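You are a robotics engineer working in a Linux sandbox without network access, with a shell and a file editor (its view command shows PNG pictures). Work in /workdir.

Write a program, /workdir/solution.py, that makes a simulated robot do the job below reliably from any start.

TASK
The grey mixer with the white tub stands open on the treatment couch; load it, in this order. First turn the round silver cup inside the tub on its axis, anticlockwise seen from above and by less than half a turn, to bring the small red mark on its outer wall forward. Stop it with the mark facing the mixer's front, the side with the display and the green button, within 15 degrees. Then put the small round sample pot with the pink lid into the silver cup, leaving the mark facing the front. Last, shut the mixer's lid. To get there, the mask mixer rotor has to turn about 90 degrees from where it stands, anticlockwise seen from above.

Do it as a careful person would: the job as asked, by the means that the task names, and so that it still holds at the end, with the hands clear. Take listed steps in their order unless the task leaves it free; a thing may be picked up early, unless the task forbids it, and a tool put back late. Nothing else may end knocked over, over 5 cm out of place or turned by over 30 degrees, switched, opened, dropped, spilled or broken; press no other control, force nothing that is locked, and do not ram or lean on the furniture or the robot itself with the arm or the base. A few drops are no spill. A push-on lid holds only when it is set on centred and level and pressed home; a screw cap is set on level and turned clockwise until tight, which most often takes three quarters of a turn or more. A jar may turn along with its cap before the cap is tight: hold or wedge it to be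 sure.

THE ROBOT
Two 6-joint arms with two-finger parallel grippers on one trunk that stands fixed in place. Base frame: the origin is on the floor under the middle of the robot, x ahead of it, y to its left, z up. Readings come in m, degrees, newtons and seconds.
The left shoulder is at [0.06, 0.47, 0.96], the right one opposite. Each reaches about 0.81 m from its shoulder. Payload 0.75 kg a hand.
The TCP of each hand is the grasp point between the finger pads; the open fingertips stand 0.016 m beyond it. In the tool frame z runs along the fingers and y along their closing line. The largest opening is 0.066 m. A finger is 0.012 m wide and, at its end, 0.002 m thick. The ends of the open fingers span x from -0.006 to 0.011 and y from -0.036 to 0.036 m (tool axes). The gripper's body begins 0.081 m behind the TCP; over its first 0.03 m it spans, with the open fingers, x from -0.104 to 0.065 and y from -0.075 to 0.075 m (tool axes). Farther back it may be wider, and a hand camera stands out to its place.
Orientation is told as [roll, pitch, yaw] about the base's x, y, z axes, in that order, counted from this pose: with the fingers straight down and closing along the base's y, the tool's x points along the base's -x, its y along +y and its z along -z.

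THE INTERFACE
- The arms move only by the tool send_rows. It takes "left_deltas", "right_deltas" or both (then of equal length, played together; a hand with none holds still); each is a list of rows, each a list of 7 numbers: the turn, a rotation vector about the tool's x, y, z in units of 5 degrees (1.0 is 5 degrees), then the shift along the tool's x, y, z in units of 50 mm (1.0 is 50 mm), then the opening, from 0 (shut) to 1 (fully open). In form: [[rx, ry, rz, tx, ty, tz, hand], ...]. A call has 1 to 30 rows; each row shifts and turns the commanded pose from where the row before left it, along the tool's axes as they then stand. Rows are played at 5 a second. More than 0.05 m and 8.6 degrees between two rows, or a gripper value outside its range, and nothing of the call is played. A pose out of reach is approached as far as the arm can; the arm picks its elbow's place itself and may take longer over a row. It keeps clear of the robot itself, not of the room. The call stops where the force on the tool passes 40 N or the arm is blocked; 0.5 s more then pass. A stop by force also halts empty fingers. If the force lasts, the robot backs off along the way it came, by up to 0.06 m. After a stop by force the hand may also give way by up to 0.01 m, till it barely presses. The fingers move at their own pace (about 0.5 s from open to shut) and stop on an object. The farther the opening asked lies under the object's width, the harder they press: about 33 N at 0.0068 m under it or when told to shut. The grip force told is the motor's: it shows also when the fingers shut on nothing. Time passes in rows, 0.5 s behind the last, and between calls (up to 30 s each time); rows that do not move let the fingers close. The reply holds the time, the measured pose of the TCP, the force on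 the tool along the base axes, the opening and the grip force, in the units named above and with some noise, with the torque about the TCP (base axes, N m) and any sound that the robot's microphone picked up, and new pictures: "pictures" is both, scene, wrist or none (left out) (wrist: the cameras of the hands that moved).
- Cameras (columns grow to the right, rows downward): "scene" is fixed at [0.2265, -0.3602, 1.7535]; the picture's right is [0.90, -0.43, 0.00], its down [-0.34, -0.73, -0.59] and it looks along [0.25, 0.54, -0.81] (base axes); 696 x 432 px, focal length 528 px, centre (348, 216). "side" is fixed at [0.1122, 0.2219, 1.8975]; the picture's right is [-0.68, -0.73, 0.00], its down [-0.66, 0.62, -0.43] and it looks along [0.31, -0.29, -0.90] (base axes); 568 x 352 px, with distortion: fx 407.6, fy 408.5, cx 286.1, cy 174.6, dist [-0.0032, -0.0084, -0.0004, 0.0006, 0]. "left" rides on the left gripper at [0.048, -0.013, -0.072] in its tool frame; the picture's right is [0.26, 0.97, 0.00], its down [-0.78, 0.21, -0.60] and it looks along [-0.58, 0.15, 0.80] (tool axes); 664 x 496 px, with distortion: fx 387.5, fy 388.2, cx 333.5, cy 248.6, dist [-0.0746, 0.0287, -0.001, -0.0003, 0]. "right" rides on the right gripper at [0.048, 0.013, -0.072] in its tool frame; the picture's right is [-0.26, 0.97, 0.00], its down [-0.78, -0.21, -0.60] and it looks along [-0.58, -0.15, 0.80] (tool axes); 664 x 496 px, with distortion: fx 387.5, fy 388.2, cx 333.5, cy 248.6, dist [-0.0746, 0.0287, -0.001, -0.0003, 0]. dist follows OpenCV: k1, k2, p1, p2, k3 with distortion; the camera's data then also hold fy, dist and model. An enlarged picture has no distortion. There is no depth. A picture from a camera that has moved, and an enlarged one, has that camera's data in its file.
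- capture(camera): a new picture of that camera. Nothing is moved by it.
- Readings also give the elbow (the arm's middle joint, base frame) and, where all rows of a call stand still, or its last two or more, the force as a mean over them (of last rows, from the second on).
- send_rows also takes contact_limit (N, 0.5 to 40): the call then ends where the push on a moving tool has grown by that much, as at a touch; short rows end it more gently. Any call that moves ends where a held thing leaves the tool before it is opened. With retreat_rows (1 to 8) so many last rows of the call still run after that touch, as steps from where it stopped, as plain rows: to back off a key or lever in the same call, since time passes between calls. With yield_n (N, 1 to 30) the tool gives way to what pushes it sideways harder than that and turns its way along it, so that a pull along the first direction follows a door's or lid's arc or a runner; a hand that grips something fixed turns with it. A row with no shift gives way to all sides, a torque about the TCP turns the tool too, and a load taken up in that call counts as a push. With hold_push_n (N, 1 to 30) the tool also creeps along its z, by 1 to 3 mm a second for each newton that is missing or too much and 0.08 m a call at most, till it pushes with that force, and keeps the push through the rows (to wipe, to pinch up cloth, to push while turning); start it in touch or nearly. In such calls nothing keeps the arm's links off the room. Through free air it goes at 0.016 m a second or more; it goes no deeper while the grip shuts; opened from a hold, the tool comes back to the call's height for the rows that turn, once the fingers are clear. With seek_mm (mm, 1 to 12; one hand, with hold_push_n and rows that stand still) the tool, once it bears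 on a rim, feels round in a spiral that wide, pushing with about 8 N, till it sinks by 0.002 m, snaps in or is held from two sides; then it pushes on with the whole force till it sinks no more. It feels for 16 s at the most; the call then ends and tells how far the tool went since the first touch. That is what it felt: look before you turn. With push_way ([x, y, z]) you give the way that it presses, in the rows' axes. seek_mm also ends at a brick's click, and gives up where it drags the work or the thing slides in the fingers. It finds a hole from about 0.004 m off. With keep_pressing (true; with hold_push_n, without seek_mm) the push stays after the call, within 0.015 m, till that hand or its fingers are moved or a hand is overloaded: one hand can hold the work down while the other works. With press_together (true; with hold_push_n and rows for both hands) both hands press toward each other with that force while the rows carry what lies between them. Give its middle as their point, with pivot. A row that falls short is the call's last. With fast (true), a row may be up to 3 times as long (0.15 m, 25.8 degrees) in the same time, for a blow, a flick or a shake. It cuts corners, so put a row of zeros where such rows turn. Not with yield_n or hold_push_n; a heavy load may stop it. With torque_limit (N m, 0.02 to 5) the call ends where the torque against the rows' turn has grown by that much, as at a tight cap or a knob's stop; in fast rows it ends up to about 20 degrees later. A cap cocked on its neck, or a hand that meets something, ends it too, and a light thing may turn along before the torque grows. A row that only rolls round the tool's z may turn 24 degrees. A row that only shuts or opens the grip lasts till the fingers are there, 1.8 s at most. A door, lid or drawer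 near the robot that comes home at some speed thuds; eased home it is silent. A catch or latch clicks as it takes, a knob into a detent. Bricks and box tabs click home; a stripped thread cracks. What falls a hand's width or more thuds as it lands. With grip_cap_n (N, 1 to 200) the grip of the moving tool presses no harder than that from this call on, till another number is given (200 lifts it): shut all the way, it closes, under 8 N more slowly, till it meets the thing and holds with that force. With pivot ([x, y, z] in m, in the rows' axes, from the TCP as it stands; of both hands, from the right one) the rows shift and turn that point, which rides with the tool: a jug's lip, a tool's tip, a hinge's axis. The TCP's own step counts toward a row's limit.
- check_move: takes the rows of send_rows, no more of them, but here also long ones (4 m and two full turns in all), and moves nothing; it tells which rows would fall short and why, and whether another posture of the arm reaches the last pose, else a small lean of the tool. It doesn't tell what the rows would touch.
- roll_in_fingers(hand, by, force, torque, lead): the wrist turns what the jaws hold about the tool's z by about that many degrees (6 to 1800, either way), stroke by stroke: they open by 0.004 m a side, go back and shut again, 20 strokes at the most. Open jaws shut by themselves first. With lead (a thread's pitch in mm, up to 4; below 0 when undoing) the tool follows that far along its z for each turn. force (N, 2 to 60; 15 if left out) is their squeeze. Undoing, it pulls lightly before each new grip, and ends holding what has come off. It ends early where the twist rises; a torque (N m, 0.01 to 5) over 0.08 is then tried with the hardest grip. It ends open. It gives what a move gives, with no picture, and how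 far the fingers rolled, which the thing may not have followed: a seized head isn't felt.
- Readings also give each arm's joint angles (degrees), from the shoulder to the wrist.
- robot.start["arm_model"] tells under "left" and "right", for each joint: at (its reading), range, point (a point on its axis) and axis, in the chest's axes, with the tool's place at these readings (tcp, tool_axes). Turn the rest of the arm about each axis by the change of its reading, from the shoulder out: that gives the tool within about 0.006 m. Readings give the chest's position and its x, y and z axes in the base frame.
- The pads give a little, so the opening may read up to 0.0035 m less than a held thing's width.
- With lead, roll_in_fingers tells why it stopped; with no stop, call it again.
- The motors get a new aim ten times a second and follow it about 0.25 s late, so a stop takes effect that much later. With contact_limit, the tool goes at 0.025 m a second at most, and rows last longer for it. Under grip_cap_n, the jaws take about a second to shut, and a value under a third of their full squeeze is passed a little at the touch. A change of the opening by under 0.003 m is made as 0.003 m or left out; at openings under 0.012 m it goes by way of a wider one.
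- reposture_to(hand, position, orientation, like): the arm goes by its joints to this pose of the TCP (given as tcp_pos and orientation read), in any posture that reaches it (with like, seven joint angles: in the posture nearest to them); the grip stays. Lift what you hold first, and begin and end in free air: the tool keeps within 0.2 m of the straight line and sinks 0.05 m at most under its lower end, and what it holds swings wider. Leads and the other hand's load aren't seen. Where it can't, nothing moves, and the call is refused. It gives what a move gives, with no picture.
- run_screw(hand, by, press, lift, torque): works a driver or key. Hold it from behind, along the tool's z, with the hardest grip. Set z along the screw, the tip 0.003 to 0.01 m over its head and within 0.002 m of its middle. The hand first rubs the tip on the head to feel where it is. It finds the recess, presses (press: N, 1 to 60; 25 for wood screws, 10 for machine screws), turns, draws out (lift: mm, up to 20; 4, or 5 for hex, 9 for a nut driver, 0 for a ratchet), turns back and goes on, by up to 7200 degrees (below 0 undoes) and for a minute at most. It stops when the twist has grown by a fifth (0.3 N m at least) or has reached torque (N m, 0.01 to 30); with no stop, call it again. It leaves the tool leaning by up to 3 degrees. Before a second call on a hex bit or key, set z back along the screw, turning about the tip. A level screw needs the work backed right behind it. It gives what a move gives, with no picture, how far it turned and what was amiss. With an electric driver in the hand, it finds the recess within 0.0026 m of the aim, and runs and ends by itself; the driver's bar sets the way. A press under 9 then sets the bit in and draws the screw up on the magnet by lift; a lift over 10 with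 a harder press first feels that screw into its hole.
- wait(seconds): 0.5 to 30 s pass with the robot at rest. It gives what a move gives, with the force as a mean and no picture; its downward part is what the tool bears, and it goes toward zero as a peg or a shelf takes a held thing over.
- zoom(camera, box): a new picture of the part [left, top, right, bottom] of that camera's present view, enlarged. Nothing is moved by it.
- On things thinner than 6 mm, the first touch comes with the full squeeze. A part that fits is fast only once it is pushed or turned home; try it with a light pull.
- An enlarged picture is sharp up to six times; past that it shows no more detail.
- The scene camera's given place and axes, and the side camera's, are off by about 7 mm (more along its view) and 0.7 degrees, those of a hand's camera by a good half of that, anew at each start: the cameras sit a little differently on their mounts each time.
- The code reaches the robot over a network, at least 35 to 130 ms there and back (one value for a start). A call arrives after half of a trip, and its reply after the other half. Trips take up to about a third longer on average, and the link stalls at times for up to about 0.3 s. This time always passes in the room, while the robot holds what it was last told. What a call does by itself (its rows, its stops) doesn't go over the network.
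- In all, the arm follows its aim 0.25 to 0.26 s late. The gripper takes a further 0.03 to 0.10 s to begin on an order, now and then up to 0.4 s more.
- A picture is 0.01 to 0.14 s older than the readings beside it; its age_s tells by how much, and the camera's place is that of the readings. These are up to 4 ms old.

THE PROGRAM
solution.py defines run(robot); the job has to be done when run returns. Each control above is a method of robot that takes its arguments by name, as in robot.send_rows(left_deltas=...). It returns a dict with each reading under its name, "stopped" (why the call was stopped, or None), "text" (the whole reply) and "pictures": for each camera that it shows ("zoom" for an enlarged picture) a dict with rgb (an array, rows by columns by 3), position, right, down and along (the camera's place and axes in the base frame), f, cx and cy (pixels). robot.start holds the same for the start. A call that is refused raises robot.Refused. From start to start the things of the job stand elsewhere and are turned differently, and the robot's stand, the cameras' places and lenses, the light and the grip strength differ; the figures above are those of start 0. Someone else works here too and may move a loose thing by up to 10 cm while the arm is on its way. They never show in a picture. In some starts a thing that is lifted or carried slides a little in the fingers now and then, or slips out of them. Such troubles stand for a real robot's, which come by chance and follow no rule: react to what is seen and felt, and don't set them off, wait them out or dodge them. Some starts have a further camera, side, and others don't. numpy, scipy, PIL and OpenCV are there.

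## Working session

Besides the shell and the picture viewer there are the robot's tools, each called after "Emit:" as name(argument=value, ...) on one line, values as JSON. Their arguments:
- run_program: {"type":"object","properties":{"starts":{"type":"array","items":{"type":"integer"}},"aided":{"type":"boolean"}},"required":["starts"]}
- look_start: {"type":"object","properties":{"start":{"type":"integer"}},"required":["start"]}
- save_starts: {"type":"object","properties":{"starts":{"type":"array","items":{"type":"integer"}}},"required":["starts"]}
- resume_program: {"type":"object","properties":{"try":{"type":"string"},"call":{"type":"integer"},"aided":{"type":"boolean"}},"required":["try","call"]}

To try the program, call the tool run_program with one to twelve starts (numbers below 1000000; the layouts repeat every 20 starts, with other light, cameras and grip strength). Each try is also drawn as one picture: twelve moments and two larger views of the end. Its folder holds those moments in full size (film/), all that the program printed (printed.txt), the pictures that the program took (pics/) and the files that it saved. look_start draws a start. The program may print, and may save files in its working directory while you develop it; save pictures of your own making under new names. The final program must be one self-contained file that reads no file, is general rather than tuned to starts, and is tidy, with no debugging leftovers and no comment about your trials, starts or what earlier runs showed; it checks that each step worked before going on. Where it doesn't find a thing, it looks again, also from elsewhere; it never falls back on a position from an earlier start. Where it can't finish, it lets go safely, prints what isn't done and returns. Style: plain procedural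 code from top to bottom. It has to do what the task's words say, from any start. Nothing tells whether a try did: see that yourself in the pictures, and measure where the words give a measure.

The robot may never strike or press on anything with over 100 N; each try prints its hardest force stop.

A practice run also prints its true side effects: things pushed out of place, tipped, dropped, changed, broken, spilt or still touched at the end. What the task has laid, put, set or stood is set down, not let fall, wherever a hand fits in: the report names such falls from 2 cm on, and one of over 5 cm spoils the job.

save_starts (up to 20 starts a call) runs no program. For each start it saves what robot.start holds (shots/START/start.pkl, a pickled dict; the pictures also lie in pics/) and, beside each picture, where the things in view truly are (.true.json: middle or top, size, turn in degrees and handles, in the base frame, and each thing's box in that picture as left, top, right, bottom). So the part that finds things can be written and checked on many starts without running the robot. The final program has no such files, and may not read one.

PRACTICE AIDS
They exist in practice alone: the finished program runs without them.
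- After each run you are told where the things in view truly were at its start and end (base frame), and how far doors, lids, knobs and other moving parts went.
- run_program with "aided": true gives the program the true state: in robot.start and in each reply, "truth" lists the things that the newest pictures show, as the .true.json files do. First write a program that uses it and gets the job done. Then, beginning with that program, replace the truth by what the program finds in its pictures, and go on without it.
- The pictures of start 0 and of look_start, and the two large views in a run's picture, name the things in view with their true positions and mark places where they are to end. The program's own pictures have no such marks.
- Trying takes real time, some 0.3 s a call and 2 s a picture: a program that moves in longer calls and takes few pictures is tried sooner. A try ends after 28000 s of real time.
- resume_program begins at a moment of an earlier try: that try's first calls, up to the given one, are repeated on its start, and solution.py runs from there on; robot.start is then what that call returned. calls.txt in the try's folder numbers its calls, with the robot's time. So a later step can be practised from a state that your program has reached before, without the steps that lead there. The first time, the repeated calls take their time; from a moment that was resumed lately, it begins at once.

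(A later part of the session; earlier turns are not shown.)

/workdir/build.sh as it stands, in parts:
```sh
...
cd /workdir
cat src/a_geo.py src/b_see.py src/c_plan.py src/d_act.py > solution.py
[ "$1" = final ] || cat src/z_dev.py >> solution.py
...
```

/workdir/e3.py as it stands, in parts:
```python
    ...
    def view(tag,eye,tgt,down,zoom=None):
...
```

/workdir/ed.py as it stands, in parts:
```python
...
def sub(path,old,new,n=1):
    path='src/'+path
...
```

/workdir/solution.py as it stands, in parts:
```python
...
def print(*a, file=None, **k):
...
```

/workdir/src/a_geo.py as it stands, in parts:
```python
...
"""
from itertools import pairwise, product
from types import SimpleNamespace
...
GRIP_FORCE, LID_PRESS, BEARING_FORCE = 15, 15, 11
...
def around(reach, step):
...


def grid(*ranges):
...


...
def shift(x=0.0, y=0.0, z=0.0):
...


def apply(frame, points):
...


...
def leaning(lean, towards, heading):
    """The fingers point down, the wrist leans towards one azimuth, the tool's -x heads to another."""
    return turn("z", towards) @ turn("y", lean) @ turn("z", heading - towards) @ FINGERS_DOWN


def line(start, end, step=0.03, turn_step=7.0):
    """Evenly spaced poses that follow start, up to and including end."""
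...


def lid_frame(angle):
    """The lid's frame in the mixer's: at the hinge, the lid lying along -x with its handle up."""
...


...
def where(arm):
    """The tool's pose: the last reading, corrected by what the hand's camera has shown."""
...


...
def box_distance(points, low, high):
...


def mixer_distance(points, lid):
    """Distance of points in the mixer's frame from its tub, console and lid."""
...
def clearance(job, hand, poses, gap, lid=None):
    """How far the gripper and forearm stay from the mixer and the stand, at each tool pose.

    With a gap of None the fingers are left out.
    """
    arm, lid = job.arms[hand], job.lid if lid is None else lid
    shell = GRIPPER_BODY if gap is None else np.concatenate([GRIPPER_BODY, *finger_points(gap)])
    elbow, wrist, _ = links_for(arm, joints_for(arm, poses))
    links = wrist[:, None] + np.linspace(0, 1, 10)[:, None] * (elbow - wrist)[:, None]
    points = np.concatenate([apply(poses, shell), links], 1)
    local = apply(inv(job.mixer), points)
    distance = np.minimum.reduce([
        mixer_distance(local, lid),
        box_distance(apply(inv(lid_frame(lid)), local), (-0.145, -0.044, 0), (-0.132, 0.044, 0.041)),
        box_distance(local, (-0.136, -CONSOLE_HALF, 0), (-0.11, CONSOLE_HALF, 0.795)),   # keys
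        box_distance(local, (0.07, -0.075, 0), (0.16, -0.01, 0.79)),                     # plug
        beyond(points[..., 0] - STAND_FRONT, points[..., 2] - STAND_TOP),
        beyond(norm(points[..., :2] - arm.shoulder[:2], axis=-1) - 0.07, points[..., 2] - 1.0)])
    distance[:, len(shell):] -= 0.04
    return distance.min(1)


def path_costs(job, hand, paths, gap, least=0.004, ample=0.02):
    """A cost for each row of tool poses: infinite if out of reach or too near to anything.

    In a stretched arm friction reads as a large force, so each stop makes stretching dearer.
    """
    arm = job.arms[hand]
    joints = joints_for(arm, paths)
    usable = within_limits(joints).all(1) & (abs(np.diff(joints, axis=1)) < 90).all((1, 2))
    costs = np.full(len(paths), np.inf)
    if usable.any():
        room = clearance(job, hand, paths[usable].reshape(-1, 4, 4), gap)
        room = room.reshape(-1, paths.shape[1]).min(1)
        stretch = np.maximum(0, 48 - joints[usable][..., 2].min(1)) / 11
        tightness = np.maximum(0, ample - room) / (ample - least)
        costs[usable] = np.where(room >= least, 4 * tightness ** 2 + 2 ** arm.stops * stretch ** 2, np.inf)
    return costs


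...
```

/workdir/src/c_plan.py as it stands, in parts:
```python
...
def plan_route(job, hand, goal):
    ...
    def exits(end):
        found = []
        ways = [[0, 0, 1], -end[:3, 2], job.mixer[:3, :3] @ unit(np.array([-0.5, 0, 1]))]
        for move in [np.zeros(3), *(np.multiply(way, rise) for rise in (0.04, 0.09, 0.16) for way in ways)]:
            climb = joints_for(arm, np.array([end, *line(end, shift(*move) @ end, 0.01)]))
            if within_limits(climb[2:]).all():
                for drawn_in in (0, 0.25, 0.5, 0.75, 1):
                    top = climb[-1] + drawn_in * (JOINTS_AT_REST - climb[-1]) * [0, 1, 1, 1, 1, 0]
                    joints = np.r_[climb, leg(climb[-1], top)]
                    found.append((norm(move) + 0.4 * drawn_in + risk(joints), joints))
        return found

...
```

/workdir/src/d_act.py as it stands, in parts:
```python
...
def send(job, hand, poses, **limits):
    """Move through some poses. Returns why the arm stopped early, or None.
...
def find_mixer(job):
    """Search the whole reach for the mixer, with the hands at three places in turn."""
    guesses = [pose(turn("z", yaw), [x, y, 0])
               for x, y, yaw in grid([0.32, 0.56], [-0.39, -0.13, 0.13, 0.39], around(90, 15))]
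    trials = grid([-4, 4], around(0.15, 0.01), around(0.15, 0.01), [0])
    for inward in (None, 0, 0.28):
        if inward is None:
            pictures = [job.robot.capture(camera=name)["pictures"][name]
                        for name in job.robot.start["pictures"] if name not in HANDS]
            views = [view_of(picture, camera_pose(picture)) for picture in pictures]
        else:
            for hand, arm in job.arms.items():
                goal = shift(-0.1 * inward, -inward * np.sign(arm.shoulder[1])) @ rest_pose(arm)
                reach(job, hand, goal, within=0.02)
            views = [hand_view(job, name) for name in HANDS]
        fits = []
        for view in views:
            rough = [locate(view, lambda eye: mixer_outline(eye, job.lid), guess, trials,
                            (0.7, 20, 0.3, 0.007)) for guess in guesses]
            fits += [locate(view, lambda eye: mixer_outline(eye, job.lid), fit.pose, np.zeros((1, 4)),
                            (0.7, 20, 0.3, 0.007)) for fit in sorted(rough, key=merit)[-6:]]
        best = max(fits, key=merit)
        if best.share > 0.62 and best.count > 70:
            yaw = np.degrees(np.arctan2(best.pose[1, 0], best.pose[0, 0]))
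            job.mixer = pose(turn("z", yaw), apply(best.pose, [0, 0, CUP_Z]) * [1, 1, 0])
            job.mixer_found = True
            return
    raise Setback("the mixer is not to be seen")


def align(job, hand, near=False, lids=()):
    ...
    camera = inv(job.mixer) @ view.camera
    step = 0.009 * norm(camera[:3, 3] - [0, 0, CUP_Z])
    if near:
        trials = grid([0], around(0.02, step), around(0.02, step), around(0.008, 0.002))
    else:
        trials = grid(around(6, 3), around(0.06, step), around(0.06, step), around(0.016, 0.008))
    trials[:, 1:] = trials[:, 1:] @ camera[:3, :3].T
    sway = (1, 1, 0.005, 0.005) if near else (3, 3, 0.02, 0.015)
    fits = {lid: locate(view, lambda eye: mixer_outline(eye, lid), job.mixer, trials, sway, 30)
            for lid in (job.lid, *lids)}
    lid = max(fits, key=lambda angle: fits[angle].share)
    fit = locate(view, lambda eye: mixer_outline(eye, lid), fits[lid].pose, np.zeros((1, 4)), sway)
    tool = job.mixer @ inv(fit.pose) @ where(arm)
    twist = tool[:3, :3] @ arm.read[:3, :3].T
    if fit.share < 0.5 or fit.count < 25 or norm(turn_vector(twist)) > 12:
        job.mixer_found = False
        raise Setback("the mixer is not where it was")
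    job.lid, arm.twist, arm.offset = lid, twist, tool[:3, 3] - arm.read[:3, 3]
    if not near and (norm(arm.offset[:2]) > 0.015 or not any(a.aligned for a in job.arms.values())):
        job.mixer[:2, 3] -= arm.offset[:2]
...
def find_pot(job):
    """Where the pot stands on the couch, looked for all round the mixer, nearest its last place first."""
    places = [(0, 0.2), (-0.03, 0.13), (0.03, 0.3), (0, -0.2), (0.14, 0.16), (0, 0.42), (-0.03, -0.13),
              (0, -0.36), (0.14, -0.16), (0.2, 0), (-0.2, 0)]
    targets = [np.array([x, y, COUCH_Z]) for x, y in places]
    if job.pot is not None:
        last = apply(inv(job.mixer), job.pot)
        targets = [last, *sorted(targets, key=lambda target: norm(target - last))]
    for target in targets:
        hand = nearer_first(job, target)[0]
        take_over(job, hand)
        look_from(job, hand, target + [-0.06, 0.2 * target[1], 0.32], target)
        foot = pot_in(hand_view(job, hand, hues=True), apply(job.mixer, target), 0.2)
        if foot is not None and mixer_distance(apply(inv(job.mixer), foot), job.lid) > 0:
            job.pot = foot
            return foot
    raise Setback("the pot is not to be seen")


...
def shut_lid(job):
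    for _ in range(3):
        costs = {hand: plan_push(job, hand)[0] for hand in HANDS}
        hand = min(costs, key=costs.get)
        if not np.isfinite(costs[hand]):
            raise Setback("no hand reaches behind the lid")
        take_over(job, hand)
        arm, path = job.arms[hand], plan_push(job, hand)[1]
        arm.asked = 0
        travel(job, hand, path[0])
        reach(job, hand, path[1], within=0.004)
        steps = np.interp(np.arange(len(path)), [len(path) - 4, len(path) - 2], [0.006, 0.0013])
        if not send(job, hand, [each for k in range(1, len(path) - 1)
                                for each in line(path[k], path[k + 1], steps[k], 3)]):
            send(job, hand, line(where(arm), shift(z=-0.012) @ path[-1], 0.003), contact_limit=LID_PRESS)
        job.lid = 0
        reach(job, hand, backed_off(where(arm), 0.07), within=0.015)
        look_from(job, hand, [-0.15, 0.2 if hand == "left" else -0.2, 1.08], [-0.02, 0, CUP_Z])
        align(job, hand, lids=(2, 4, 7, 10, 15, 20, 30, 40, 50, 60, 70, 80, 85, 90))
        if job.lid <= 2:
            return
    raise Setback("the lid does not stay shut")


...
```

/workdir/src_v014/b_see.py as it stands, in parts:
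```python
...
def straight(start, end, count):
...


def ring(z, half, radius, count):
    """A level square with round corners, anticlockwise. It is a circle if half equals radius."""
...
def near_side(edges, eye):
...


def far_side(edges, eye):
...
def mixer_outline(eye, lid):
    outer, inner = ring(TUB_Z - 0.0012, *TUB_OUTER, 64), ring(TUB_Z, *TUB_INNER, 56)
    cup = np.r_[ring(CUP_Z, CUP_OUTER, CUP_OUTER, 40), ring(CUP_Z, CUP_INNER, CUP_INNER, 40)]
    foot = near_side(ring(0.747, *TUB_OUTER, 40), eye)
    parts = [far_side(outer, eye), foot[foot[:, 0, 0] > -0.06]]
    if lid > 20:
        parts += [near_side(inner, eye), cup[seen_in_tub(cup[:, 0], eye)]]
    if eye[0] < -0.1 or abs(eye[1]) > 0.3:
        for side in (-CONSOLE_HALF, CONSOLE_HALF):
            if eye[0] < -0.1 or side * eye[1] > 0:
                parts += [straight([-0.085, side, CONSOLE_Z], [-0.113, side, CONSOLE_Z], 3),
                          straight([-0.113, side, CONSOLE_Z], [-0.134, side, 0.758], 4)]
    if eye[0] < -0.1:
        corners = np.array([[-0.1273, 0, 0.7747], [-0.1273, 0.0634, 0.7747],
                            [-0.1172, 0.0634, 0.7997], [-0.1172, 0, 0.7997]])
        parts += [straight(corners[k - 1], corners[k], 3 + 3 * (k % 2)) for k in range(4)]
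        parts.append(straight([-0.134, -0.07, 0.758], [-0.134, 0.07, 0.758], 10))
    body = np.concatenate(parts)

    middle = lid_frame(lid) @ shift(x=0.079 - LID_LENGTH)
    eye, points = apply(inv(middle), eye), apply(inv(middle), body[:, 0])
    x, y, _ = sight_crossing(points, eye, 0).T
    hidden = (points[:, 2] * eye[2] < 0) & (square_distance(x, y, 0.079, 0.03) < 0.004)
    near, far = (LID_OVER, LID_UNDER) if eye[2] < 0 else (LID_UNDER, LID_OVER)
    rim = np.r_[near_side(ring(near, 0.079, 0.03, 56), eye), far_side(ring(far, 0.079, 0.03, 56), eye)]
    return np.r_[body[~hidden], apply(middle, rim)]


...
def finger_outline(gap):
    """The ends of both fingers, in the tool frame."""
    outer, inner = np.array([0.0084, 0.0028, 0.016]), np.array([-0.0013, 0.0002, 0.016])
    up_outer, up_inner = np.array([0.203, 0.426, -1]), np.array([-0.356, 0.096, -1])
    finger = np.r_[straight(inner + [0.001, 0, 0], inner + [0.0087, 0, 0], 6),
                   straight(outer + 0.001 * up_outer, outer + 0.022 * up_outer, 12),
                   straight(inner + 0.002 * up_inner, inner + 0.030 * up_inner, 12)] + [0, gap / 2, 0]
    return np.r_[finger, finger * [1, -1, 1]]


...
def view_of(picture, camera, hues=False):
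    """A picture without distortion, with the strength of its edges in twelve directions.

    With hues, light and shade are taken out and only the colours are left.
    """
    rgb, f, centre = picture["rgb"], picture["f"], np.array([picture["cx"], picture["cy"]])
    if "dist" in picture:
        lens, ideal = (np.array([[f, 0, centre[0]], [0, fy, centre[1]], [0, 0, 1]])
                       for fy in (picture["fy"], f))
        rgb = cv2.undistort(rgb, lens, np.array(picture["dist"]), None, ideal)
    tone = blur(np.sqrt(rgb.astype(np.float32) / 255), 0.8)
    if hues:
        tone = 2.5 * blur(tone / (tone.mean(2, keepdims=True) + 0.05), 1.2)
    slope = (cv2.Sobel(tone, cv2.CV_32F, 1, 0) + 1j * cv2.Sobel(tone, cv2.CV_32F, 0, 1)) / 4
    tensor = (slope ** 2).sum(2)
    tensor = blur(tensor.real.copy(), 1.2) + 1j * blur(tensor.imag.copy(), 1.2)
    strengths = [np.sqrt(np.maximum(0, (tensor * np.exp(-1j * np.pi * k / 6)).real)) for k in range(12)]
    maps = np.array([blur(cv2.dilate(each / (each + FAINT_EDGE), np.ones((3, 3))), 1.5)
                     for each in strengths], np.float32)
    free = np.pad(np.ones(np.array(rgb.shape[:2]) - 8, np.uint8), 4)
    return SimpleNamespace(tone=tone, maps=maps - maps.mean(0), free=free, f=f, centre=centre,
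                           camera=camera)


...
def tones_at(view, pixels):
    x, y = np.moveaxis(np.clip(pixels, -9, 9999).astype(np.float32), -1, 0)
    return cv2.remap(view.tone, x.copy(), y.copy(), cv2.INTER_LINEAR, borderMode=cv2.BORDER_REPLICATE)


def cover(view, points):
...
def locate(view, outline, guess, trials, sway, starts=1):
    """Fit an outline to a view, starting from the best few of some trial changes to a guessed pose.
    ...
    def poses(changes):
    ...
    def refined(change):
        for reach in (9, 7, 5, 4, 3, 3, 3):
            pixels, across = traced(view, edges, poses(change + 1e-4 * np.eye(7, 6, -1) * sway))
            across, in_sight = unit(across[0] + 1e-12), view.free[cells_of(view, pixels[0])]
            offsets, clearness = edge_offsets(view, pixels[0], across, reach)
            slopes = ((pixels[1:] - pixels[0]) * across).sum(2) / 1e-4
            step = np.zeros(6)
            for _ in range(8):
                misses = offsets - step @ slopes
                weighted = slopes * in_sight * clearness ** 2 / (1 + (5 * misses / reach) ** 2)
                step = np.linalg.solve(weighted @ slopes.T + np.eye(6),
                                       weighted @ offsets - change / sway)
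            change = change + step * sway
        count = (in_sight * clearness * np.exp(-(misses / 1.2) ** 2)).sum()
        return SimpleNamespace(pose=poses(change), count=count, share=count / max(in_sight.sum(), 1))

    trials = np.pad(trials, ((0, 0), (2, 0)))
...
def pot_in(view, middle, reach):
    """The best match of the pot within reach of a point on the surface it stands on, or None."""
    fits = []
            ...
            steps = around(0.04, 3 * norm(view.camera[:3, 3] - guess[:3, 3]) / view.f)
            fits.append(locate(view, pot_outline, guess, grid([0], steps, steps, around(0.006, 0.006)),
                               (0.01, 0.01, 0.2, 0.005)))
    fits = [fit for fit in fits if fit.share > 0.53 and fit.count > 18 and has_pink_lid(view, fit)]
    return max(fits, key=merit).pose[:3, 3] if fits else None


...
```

```bash
cd /workdir && cat > e6.py <<'EOF'
from ed import *
sub('a_geo.py', '''    """The fingers point down, the wrist leans towards one azimuth, the tool's -x heads to another."""''',
 '''    """Fingers down, with the wrist leaning towards one azimuth and the tool's -x to another."""''')
sub('a_geo.py', '''    local = apply(inv(job.mixer), points)
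    distance = np.minimum.reduce([
        mixer_distance(local, lid),
        box_distance(apply(inv(lid_frame(lid)), local), (-0.145, -0.044, 0), (-0.132, 0.044, 0.041)),
''', '''    local = apply(inv(job.mixer), points)
    on_lid = apply(inv(lid_frame(lid)), local)
    distance = np.minimum.reduce([
        mixer_distance(local, lid),
        box_distance(on_lid, (-0.145, -0.044, 0), (-0.132, 0.044, 0.041)),               # handle
''')
sub('a_geo.py', '''        costs[usable] = np.where(room >= least, 4 * tightness ** 2 + 2 ** arm.stops * stretch ** 2, np.inf)
''', '''        cost = 4 * tightness ** 2 + 2 ** arm.stops * stretch ** 2
        costs[usable] = np.where(room >= least, cost, np.inf)
''')
sub('b_see.py', '''    rim = np.r_[near_side(ring(near, 0.079, 0.03, 56), eye), far_side(ring(far, 0.079, 0.03, 56), eye)]
''', '''    rim = np.r_[near_side(ring(near, 0.079, 0.03, 56), eye),
                far_side(ring(far, 0.079, 0.03, 56), eye)]
''')
sub('b_see.py', '''                   straight(inner + 0.002 * up_inner, inner + 0.030 * up_inner, 12)] + [0, gap / 2, 0]
''', '''                   straight(inner + 0.002 * up_inner, inner + 0.030 * up_inner, 12)]
    finger += [0, gap / 2, 0]
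''')
sub('b_see.py', '''    strengths = [np.sqrt(np.maximum(0, (tensor * np.exp(-1j * np.pi * k / 6)).real)) for k in range(12)]
''', '''    strengths = [np.sqrt(np.maximum(0, (tensor * np.exp(-1j * np.pi * k / 6)).real))
                 for k in range(12)]
''')
sub('b_see.py', '''    return cv2.remap(view.tone, x.copy(), y.copy(), cv2.INTER_LINEAR, borderMode=cv2.BORDER_REPLICATE)
''', '''    return cv2.remap(view.tone, x.copy(), y.copy(), cv2.INTER_LINEAR,
                     borderMode=cv2.BORDER_REPLICATE)
''')
sub('b_see.py', '''        return SimpleNamespace(pose=poses(change), count=count, share=count / max(in_sight.sum(), 1))
''', '''        share = count / max(in_sight.sum(), 1)
        return SimpleNamespace(pose=poses(change), count=count, share=share)
''')
sub('b_see.py', '''            fits.append(locate(view, pot_outline, guess, grid([0], steps, steps, around(0.006, 0.006)),
                               (0.01, 0.01, 0.2, 0.005)))
''', '''            trials = grid([0], steps, steps, around(0.006, 0.006))
            fits.append(locate(view, pot_outline, guess, trials, (0.01, 0.01, 0.2, 0.005)))
''')
sub('c_plan.py', '''        for move in [np.zeros(3), *(np.multiply(way, rise) for rise in (0.04, 0.09, 0.16) for way in ways)]:
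''', '''        moves = [np.multiply(way, rise) for rise in (0.04, 0.09, 0.16) for way in ways]
        for move in [np.zeros(3), *moves]:
''')
sub('d_act.py', '''            fits += [locate(view, lambda eye: mixer_outline(eye, job.lid), fit.pose, np.zeros((1, 4)),
                            (0.7, 20, 0.3, 0.007)) for fit in sorted(rough, key=merit)[-6:]]
''', '''            fits += [locate(view, outline, fit.pose, np.zeros((1, 4)), sway)
                     for fit in sorted(rough, key=merit)[-6:]]
''')
sub('d_act.py', '''            rough = [locate(view, lambda eye: mixer_outline(eye, job.lid), guess, trials,
                            (0.7, 20, 0.3, 0.007)) for guess in guesses]
''', '''            rough = [locate(view, outline, guess, trials, sway) for guess in guesses]
''')
sub('d_act.py', '''    for inward in (None, 0, 0.28):
''', '''    outline, sway = partial(mixer_outline, lid=job.lid), (0.7, 20, 0.3, 0.007)
    for inward in (None, 0, 0.28):
''')
sub('d_act.py', "locate(view, lambda eye: mixer_outline(eye, lid), job.mixer", "locate(view, partial(mixer_outline, lid=lid), job.mixer")
sub('d_act.py', "locate(view, lambda eye: mixer_outline(eye, lid), fits[lid].pose", "locate(view, partial(mixer_outline, lid=lid), fits[lid].pose")
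sub('a_geo.py', "from itertools import", "from functools import partial\nfrom itertools import")
sub('d_act.py', '''    """Where the pot stands on the couch, looked for all round the mixer, nearest its last place first."""
    places = [(0, 0.2), (-0.03, 0.13), (0.03, 0.3), (0, -0.2), (0.14, 0.16), (0, 0.42), (-0.03, -0.13),
              (0, -0.36), (0.14, -0.16), (0.2, 0), (-0.2, 0)]
''', '''    """Where the pot stands on the couch, looked for all round the mixer, from its last place on."""
    places = [(0, 0.2), (-0.03, 0.13), (0.03, 0.3), (0, -0.2), (0.14, 0.16), (0, 0.42),
              (-0.03, -0.13), (0, -0.36), (0.14, -0.16), (0.2, 0), (-0.2, 0)]
''')
sub('d_act.py', '''        if not send(job, hand, [each for k in range(1, len(path) - 1)
                                for each in line(path[k], path[k + 1], steps[k], 3)]):
            send(job, hand, line(where(arm), shift(z=-0.012) @ path[-1], 0.003), contact_limit=LID_PRESS)
''', '''        if not send(job, hand, [each for k in range(1, len(path) - 1)
                                for each in line(path[k], path[k + 1], steps[k], 3)]):
            pressed_home = shift(z=-0.012) @ path[-1]
            send(job, hand, line(where(arm), pressed_home, 0.003), contact_limit=LID_PRESS)
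''')
EOF
python e6.py && ./build.sh && awk 'length>100{print FILENAME": "FNR": "length}' src/[a-d]*.py; python - <<'EOF'
import re
s=''.join(open(f'src/{n}.py').read() for n in ('a_geo','b_see','c_plan','d_act'))
for w in set(re.findall(r'\b[A-Z][A-Z_]{2,}\b',s))|set(re.findall(r'def (\w+)',s)):
    if len(re.findall(r'\b'+w+r'\b',s))<2: print('once',w)
EOF
python -m pyflakes solution.py 2>&1 | head
```

```text
1275 solution.py
once run
once BORDER_REPLICATE
once INTER_LINEAR
python3.13: No module named pyflakes
```

Emit:
run_program(starts=[100,101,102,103,104,105,106,107,108,109], aided=false)

```text
start 100: the program ran to its end; ended at 236 s after 113 calls; force stops 0; side effects: none; picture: runs/015_start100/film.png
truly, at the start (base frame, m): mask mixer rotor middle [0.44, -0.1, 0.813], turned to 180.0 degrees (shut 0.0, open 360.0); sample pot of cream middle [0.486, 0.178, 0.749], turned 166.0 degrees; mask mixer rotor cup top [0.44, -0.1, 0.802], turned 90.0 degrees; mask mixer lid middle [0.518, -0.1, 0.98], turned to 85.0 degrees (shut 0.0, open 100.0); mask mixer start button middle [0.314, -0.148, 0.785], slid to -0.0 (shut 0.0, open 0.003); mask mixer middle [0.412, -0.1, 0.815], turned -90.0 degrees
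truly, at the end (base frame, m): mask mixer rotor middle [0.44, -0.1, 0.813], turned to 269.4 degrees (shut 0.0, open 360.0); sample pot of cream middle [0.444, -0.102, 0.812], turned 113.0 degrees; mask mixer rotor cup top [0.44, -0.1, 0.802], turned 179.0 degrees; mask mixer lid middle [0.438, -0.1, 0.898], turned to -0.0 degrees (shut 0.0, open 100.0)
truly, parts that move: mask mixer rotor turns from 0 (shut) to 360 (open) degrees: 180 at the start, 180 to 272.5 on the way, 269.4 at the end; mask mixer lid turns from 0 (shut) to 100 (open) degrees: 85 at the start, -0 to 85 on the way, -0 at the end; mask mixer start button slides from 0 (shut) to 3 (open) mm: -0 at the start, -0 to -0 on the way, -0 at the end
Done.
END t=236 calls=113 cpu=42

start 101: the program ran to its end; ended at 347 s after 137 calls; force stops 10, the hardest at 40 N; side effects: mask mixer was pushed out of place; mask mixer cord was pushed out of place; picture: runs/015_start101/film.png
truly, at the start (base frame, m): mask mixer rotor middle [0.453, 0.028, 0.813], turned to 180.0 degrees (shut 0.0, open 360.0); sample pot of cream middle [0.375, 0.126, 0.749], turned 17.0 degrees; mask mixer rotor cup top [0.453, 0.028, 0.802], turned 135.0 degrees; mask mixer lid middle [0.508, 0.083, 0.98], turned to 85.0 degrees (shut 0.0, open 100.0)
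truly, at the end (base frame, m): mask mixer rotor middle [0.36, 0.107, 0.823], turned to 213.9 degrees (shut 0.0, open 360.0); mask mixer rotor cup top [0.361, 0.108, 0.813], turned -162.0 degrees; mask mixer lid middle [0.374, 0.183, 1.001], turned to 100.0 degrees (shut 0.0, open 100.0)
truly, parts that move: mask mixer rotor turns from 0 (shut) to 360 (open) degrees: 180 at the start, 177.4 to 224.6 on the way, 213.9 at the end; mask mixer lid turns from 0 (shut) to 100 (open) degrees: 85 at the start, 41.9 to 100 on the way, 100 at the end; mask mixer start button slides from 0 (shut) to 3 (open) mm: -0 at the start, -0 to -0 on the way, -0 at the end
Setback (turn the cup's mark to the front): the left hand was stopped: stopped in row 3 (left hand): the force on the tool passed its limit at 40 N (the readings are from after the stop); the commanded pose is now the measured one
The left hand could not be cleared: the left hand was stopped: stopped in row 4 (left hand): the force on the tool passed its limit at 40 N (the readings are from after the stop); the commanded pose is now the measured one
Setback (turn the cup's mark to the front): the left hand was stopped: stopped in row 4 (left hand): the force on the tool passed its limit at 40 N (the readings are from after the stop); the commanded pose is now the measured one
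The left hand could not be cleared: the left hand was stopped: stopped in row 4 (left hand): the force on the tool passed its limit at 40 N (the readings are from after the stop); the commanded pose is now the measured one
Setback (turn the cup's mark to the front): the left hand was stopped: stopped in row 4 (left hand): the force on the tool passed its limit at 40 N (the readings are from after the stop); the commanded pose is now the measured one
The left hand could not be cleared: the left hand was stopped: stopped in row 3 (left hand): the force on the tool passed its limit at 40 N (the readings are from after the stop); the commanded pose is now the measured one
Setback (turn the cup's mark to the front): the left hand was stopped: stopped in row 5 (left hand): the force on the tool passed its limit at 40 N (the readings are from after the stop); the commanded pose is now the measured one
Setback (turn the cup's mark to the front): the mixer is not where it was
Setback (turn the cup's mark to the front): the mixer is not to be seen
Setback (turn the cup's mark to the front): the mixer is not to be seen
Setback (turn the cup's mark to the front): the mixer is not to be seen
Setback (turn the cup's mark to the front): the mixer is not to be seen
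Setback (turn the cup's mark to the front): the mixer is not to be seen
Setback (turn the cup's mark to the front): the mixer is not to be seen
Setback (turn the cup's mark to the front): the mixer is not to be seen
Not done: turn the cup's mark to the front; put the sample pot into the cup; shut the lid
END t=346 calls=137 cpu=155

start 102: the program ran to its end; ended at 180 s after 80 calls; force stops 0; side effects: none; picture: runs/015_start102/film.png
truly, at the start (base frame, m): mask mixer rotor middle [0.39, -0.15, 0.813], turned to 180.0 degrees (shut 0.0, open 360.0); sample pot of cream middle [0.387, 0.066, 0.749], turned 32.0 degrees; mask mixer rotor cup top [0.39, -0.15, 0.802], turned 90.0 degrees; mask mixer lid middle [0.468, -0.15, 0.98], turned to 85.0 degrees (shut 0.0, open 100.0); mask mixer start button middle [0.264, -0.198, 0.785], slid to -0.0 (shut 0.0, open 0.003); mask mixer middle [0.363, -0.15, 0.815], turned -90.0 degrees
truly, at the end (base frame, m): mask mixer rotor middle [0.39, -0.15, 0.813], turned to 270.3 degrees (shut 0.0, open 360.0); sample pot of cream middle [0.395, -0.153, 0.812], turned -24.0 degrees; mask mixer rotor cup top [0.39, -0.15, 0.802], turned -180.0 degrees; mask mixer lid middle [0.388, -0.15, 0.898], turned to -0.0 degrees (shut 0.0, open 100.0)
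truly, parts that move: mask mixer rotor turns from 0 (shut) to 360 (open) degrees: 180 at the start, 180 to 271.4 on the way, 270.3 at the end; mask mixer lid turns from 0 (shut) to 100 (open) degrees: 85 at the start, -0 to 85 on the way, -0 at the end; mask mixer start button slides from 0 (shut) to 3 (open) mm: -0 at the start, -0 to -0 on the way, -0 at the end
Done.
END t=180 calls=80 cpu=36

start 103: the program ran to its end; ended at 189 s after 84 calls; force stops 0; side effects: none; picture: runs/015_start103/film.png
truly, at the start (base frame, m): mask mixer rotor middle [0.44, -0.15, 0.813], turned to 180.0 degrees (shut 0.0, open 360.0); sample pot of cream middle [0.356, 0.058, 0.749], turned -121.0 degrees; mask mixer rotor cup top [0.44, -0.15, 0.802], turned 90.0 degrees; mask mixer lid middle [0.518, -0.15, 0.98], turned to 85.0 degrees (shut 0.0, open 100.0); mask mixer start button middle [0.314, -0.198, 0.785], slid to -0.0 (shut 0.0, open 0.003); mask mixer middle [0.412, -0.15, 0.815], turned -90.0 degrees
truly, at the end (base frame, m): mask mixer rotor middle [0.44, -0.15, 0.813], turned to 268.2 degrees (shut 0.0, open 360.0); sample pot of cream middle [0.441, -0.155, 0.812], turned 147.0 degrees; mask mixer rotor cup top [0.44, -0.15, 0.802], turned 178.0 degrees; mask mixer lid middle [0.438, -0.15, 0.898], turned to -0.0 degrees (shut 0.0, open 100.0)
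truly, parts that move: mask mixer rotor turns from 0 (shut) to 360 (open) degrees: 180 at the start, 179.8 to 270.1 on the way, 268.2 at the end; mask mixer lid turns from 0 (shut) to 100 (open) degrees: 85 at the start, -0 to 85 on the way, -0 at the end; mask mixer start button slides from 0 (shut) to 3 (open) mm: -0 at the start, -0 to -0 on the way, -0 at the end
Done.
END t=189 calls=84 cpu=35

start 104: the program ran to its end; ended at 229 s after 114 calls; force stops 0; side effects: none; picture: runs/015_start104/film.png
truly, at the start (base frame, m): mask mixer rotor middle [0.44, -0.15, 0.813], turned to 180.0 degrees (shut 0.0, open 360.0); sample pot of cream middle [0.459, 0.116, 0.749], turned -57.0 degrees; mask mixer rotor cup top [0.44, -0.15, 0.802], turned 90.0 degrees; mask mixer lid middle [0.518, -0.15, 0.98], turned to 85.0 degrees (shut 0.0, open 100.0); mask mixer start button middle [0.314, -0.198, 0.785], slid to -0.0 (shut 0.0, open 0.003); mask mixer middle [0.413, -0.15, 0.815], turned -90.0 degrees
truly, at the end (base frame, m): mask mixer rotor middle [0.44, -0.15, 0.813], turned to 264.1 degrees (shut 0.0, open 360.0); sample pot of cream middle [0.443, -0.156, 0.812], turned 18.0 degrees; mask mixer rotor cup top [0.44, -0.15, 0.802], turned 174.0 degrees; mask mixer lid middle [0.438, -0.15, 0.898], turned to -0.0 degrees (shut 0.0, open 100.0)
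truly, parts that move: mask mixer rotor turns from 0 (shut) to 360 (open) degrees: 180 at the start, 180 to 268 on the way, 264.1 at the end; mask mixer lid turns from 0 (shut) to 100 (open) degrees: 85 at the start, -0 to 85 on the way, -0 at the end; mask mixer start button slides from 0 (shut) to 3 (open) mm: -0 at the start, -0 to -0 on the way, -0 at the end
Done.
END t=229 calls=114 cpu=45

start 105: the program ran to its end; ended at 239 s after 123 calls; force stops 0; side effects: none; picture: runs/015_start105/film.png
truly, at the start (base frame, m): mask mixer rotor middle [0.49, -0.05, 0.813], turned to 180.0 degrees (shut 0.0, open 360.0); sample pot of cream middle [0.475, 0.09, 0.749], turned 26.0 degrees; mask mixer rotor cup top [0.49, -0.05, 0.802], turned 90.0 degrees; mask mixer lid middle [0.568, -0.05, 0.98], turned to 85.0 degrees (shut 0.0, open 100.0)
truly, at the end (base frame, m): mask mixer rotor middle [0.492, -0.054, 0.813], turned to 271.3 degrees (shut 0.0, open 360.0); sample pot of cream middle [0.496, -0.062, 0.812], turned 66.0 degrees; mask mixer rotor cup top [0.492, -0.054, 0.802], turned 178.0 degrees; mask mixer lid middle [0.49, -0.054, 0.898], turned to -0.0 degrees (shut 0.0, open 100.0)
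truly, parts that move: mask mixer rotor turns from 0 (shut) to 360 (open) degrees: 180 at the start, 180 to 277.5 on the way, 271.3 at the end; mask mixer lid turns from 0 (shut) to 100 (open) degrees: 85 at the start, -0 to 85 on the way, -0 at the end; mask mixer start button slides from 0 (shut) to 3 (open) mm: -0 at the start, -0 to -0 on the way, -0 at the end
Done.
END t=239 calls=123 cpu=41

start 106: the program ran to its end; ended at 609 s after 325 calls; force stops 0; side effects: none; picture: runs/015_start106/film.png
truly, at the start (base frame, m): mask mixer rotor middle [0.44, -0.1, 0.813], turned to 180.0 degrees (shut 0.0, open 360.0); sample pot of cream middle [0.412, 0.104, 0.749], turned -5.0 degrees; mask mixer rotor cup top [0.44, -0.1, 0.802], turned 90.0 degrees; mask mixer lid middle [0.518, -0.1, 0.98], turned to 85.0 degrees (shut 0.0, open 100.0); mask mixer start button middle [0.314, -0.148, 0.785], slid to -0.0 (shut 0.0, open 0.003); mask mixer middle [0.413, -0.1, 0.815], turned -90.0 degrees
truly, at the end (base frame, m): mask mixer rotor middle [0.44, -0.1, 0.813], turned to 268.0 degrees (shut 0.0, open 360.0); sample pot of cream middle [0.448, -0.106, 0.812], turned -107.0 degrees; mask mixer rotor cup top [0.44, -0.1, 0.802], turned 178.0 degrees; mask mixer lid middle [0.438, -0.1, 0.898], turned to -0.0 degrees (shut 0.0, open 100.0)
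truly, parts that move: mask mixer rotor turns from 0 (shut) to 360 (open) degrees: 180 at the start, 179.6 to 268 on the way, 268 at the end; mask mixer lid turns from 0 (shut) to 100 (open) degrees: 85 at the start, -0 to 85.1 on the way, -0 at the end; mask mixer start button slides from 0 (shut) to 3 (open) mm: -0 at the start, -0 to -0 on the way, -0 at the end
Setback (put the sample pot into the cup): the pot does not get into the cup
Setback (put the sample pot into the cup): the pot does not get into the cup
Done.
END t=609 calls=325 cpu=180

start 107: the program ran to its end; ended at 348 s after 155 calls; force stops 0; side effects: none; picture: runs/015_start107/film.png
truly, at the start (base frame, m): mask mixer rotor middle [0.39, -0.15, 0.813], turned to 180.0 degrees (shut 0.0, open 360.0); sample pot of cream middle [0.409, 0.12, 0.749], turned -76.0 degrees; mask mixer rotor cup top [0.39, -0.15, 0.802], turned 90.0 degrees; mask mixer lid middle [0.468, -0.15, 0.98], turned to 85.0 degrees (shut 0.0, open 100.0); mask mixer start button middle [0.264, -0.198, 0.785], slid to -0.0 (shut 0.0, open 0.003); mask mixer middle [0.362, -0.15, 0.815], turned -90.0 degrees
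truly, at the end (base frame, m): mask mixer rotor middle [0.39, -0.15, 0.813], turned to 266.5 degrees (shut 0.0, open 360.0); sample pot of cream middle [0.394, -0.153, 0.812], turned 131.0 degrees; mask mixer rotor cup top [0.39, -0.15, 0.802], turned 176.0 degrees; mask mixer lid middle [0.388, -0.15, 0.898], turned to -0.0 degrees (shut 0.0, open 100.0)
truly, parts that move: mask mixer rotor turns from 0 (shut) to 360 (open) degrees: 180 at the start, 179.4 to 268.9 on the way, 266.5 at the end; mask mixer lid turns from 0 (shut) to 100 (open) degrees: 85 at the start, -0 to 85 on the way, -0 at the end; mask mixer start button slides from 0 (shut) to 3 (open) mm: -0 at the start, -0 to -0 on the way, -0 at the end
Done.
END t=348 calls=155 cpu=74

start 108: the program ran to its end; ended at 258 s after 122 calls; force stops 0; side effects: none; picture: runs/015_start108/film.png
truly, at the start (base frame, m): mask mixer rotor middle [0.44, -0.1, 0.813], turned to 180.0 degrees (shut 0.0, open 360.0); sample pot of cream middle [0.469, 0.127, 0.749], turned 109.0 degrees; mask mixer rotor cup top [0.44, -0.1, 0.802], turned 90.0 degrees; mask mixer lid middle [0.518, -0.1, 0.98], turned to 85.0 degrees (shut 0.0, open 100.0)
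truly, at the end (base frame, m): mask mixer rotor middle [0.44, -0.1, 0.813], turned to 265.3 degrees (shut 0.0, open 360.0); sample pot of cream middle [0.441, -0.104, 0.812], turned -85.0 degrees; mask mixer rotor cup top [0.44, -0.1, 0.802], turned 175.0 degrees; mask mixer lid middle [0.438, -0.1, 0.898], turned to -0.0 degrees (shut 0.0, open 100.0)
truly, parts that move: mask mixer rotor turns from 0 (shut) to 360 (open) degrees: 180 at the start, 179.4 to 273.8 on the way, 265.3 at the end; mask mixer lid turns from 0 (shut) to 100 (open) degrees: 85 at the start, -0 to 85 on the way, -0 at the end; mask mixer start button slides from 0 (shut) to 3 (open) mm: -0 at the start, -0 to -0 on the way, -0 at the end
Done.
END t=258 calls=122 cpu=51

start 109: the program ran to its end; ended at 247 s after 126 calls; force stops 0; side effects: none; picture: runs/015_start109/film.png
truly, at the start (base frame, m): mask mixer rotor middle [0.523, -0.042, 0.813], turned to 180.0 degrees (shut 0.0, open 360.0); sample pot of cream middle [0.424, 0.057, 0.749], turned -85.0 degrees; mask mixer rotor cup top [0.523, -0.042, 0.802], turned 135.0 degrees; mask mixer lid middle [0.579, 0.013, 0.98], turned to 85.0 degrees (shut 0.0, open 100.0)
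truly, at the end (base frame, m): mask mixer rotor middle [0.523, -0.042, 0.813], turned to 264.6 degrees (shut 0.0, open 360.0); sample pot of cream middle [0.529, -0.034, 0.812], turned -111.0 degrees; mask mixer rotor cup top [0.523, -0.042, 0.802], turned -140.0 degrees; mask mixer lid middle [0.522, -0.044, 0.898], turned to -0.0 degrees (shut 0.0, open 100.0)
truly, parts that move: mask mixer rotor turns from 0 (shut) to 360 (open) degrees: 180 at the start, 179.6 to 264.7 on the way, 264.6 at the end; mask mixer lid turns from 0 (shut) to 100 (open) degrees: 85 at the start, -0 to 85.1 on the way, -0 at the end; mask mixer start button slides from 0 (shut) to 3 (open) mm: -0 at the start, -0 to -0 on the way, -0 at the end
Done.
END t=247 calls=126 cpu=42
```

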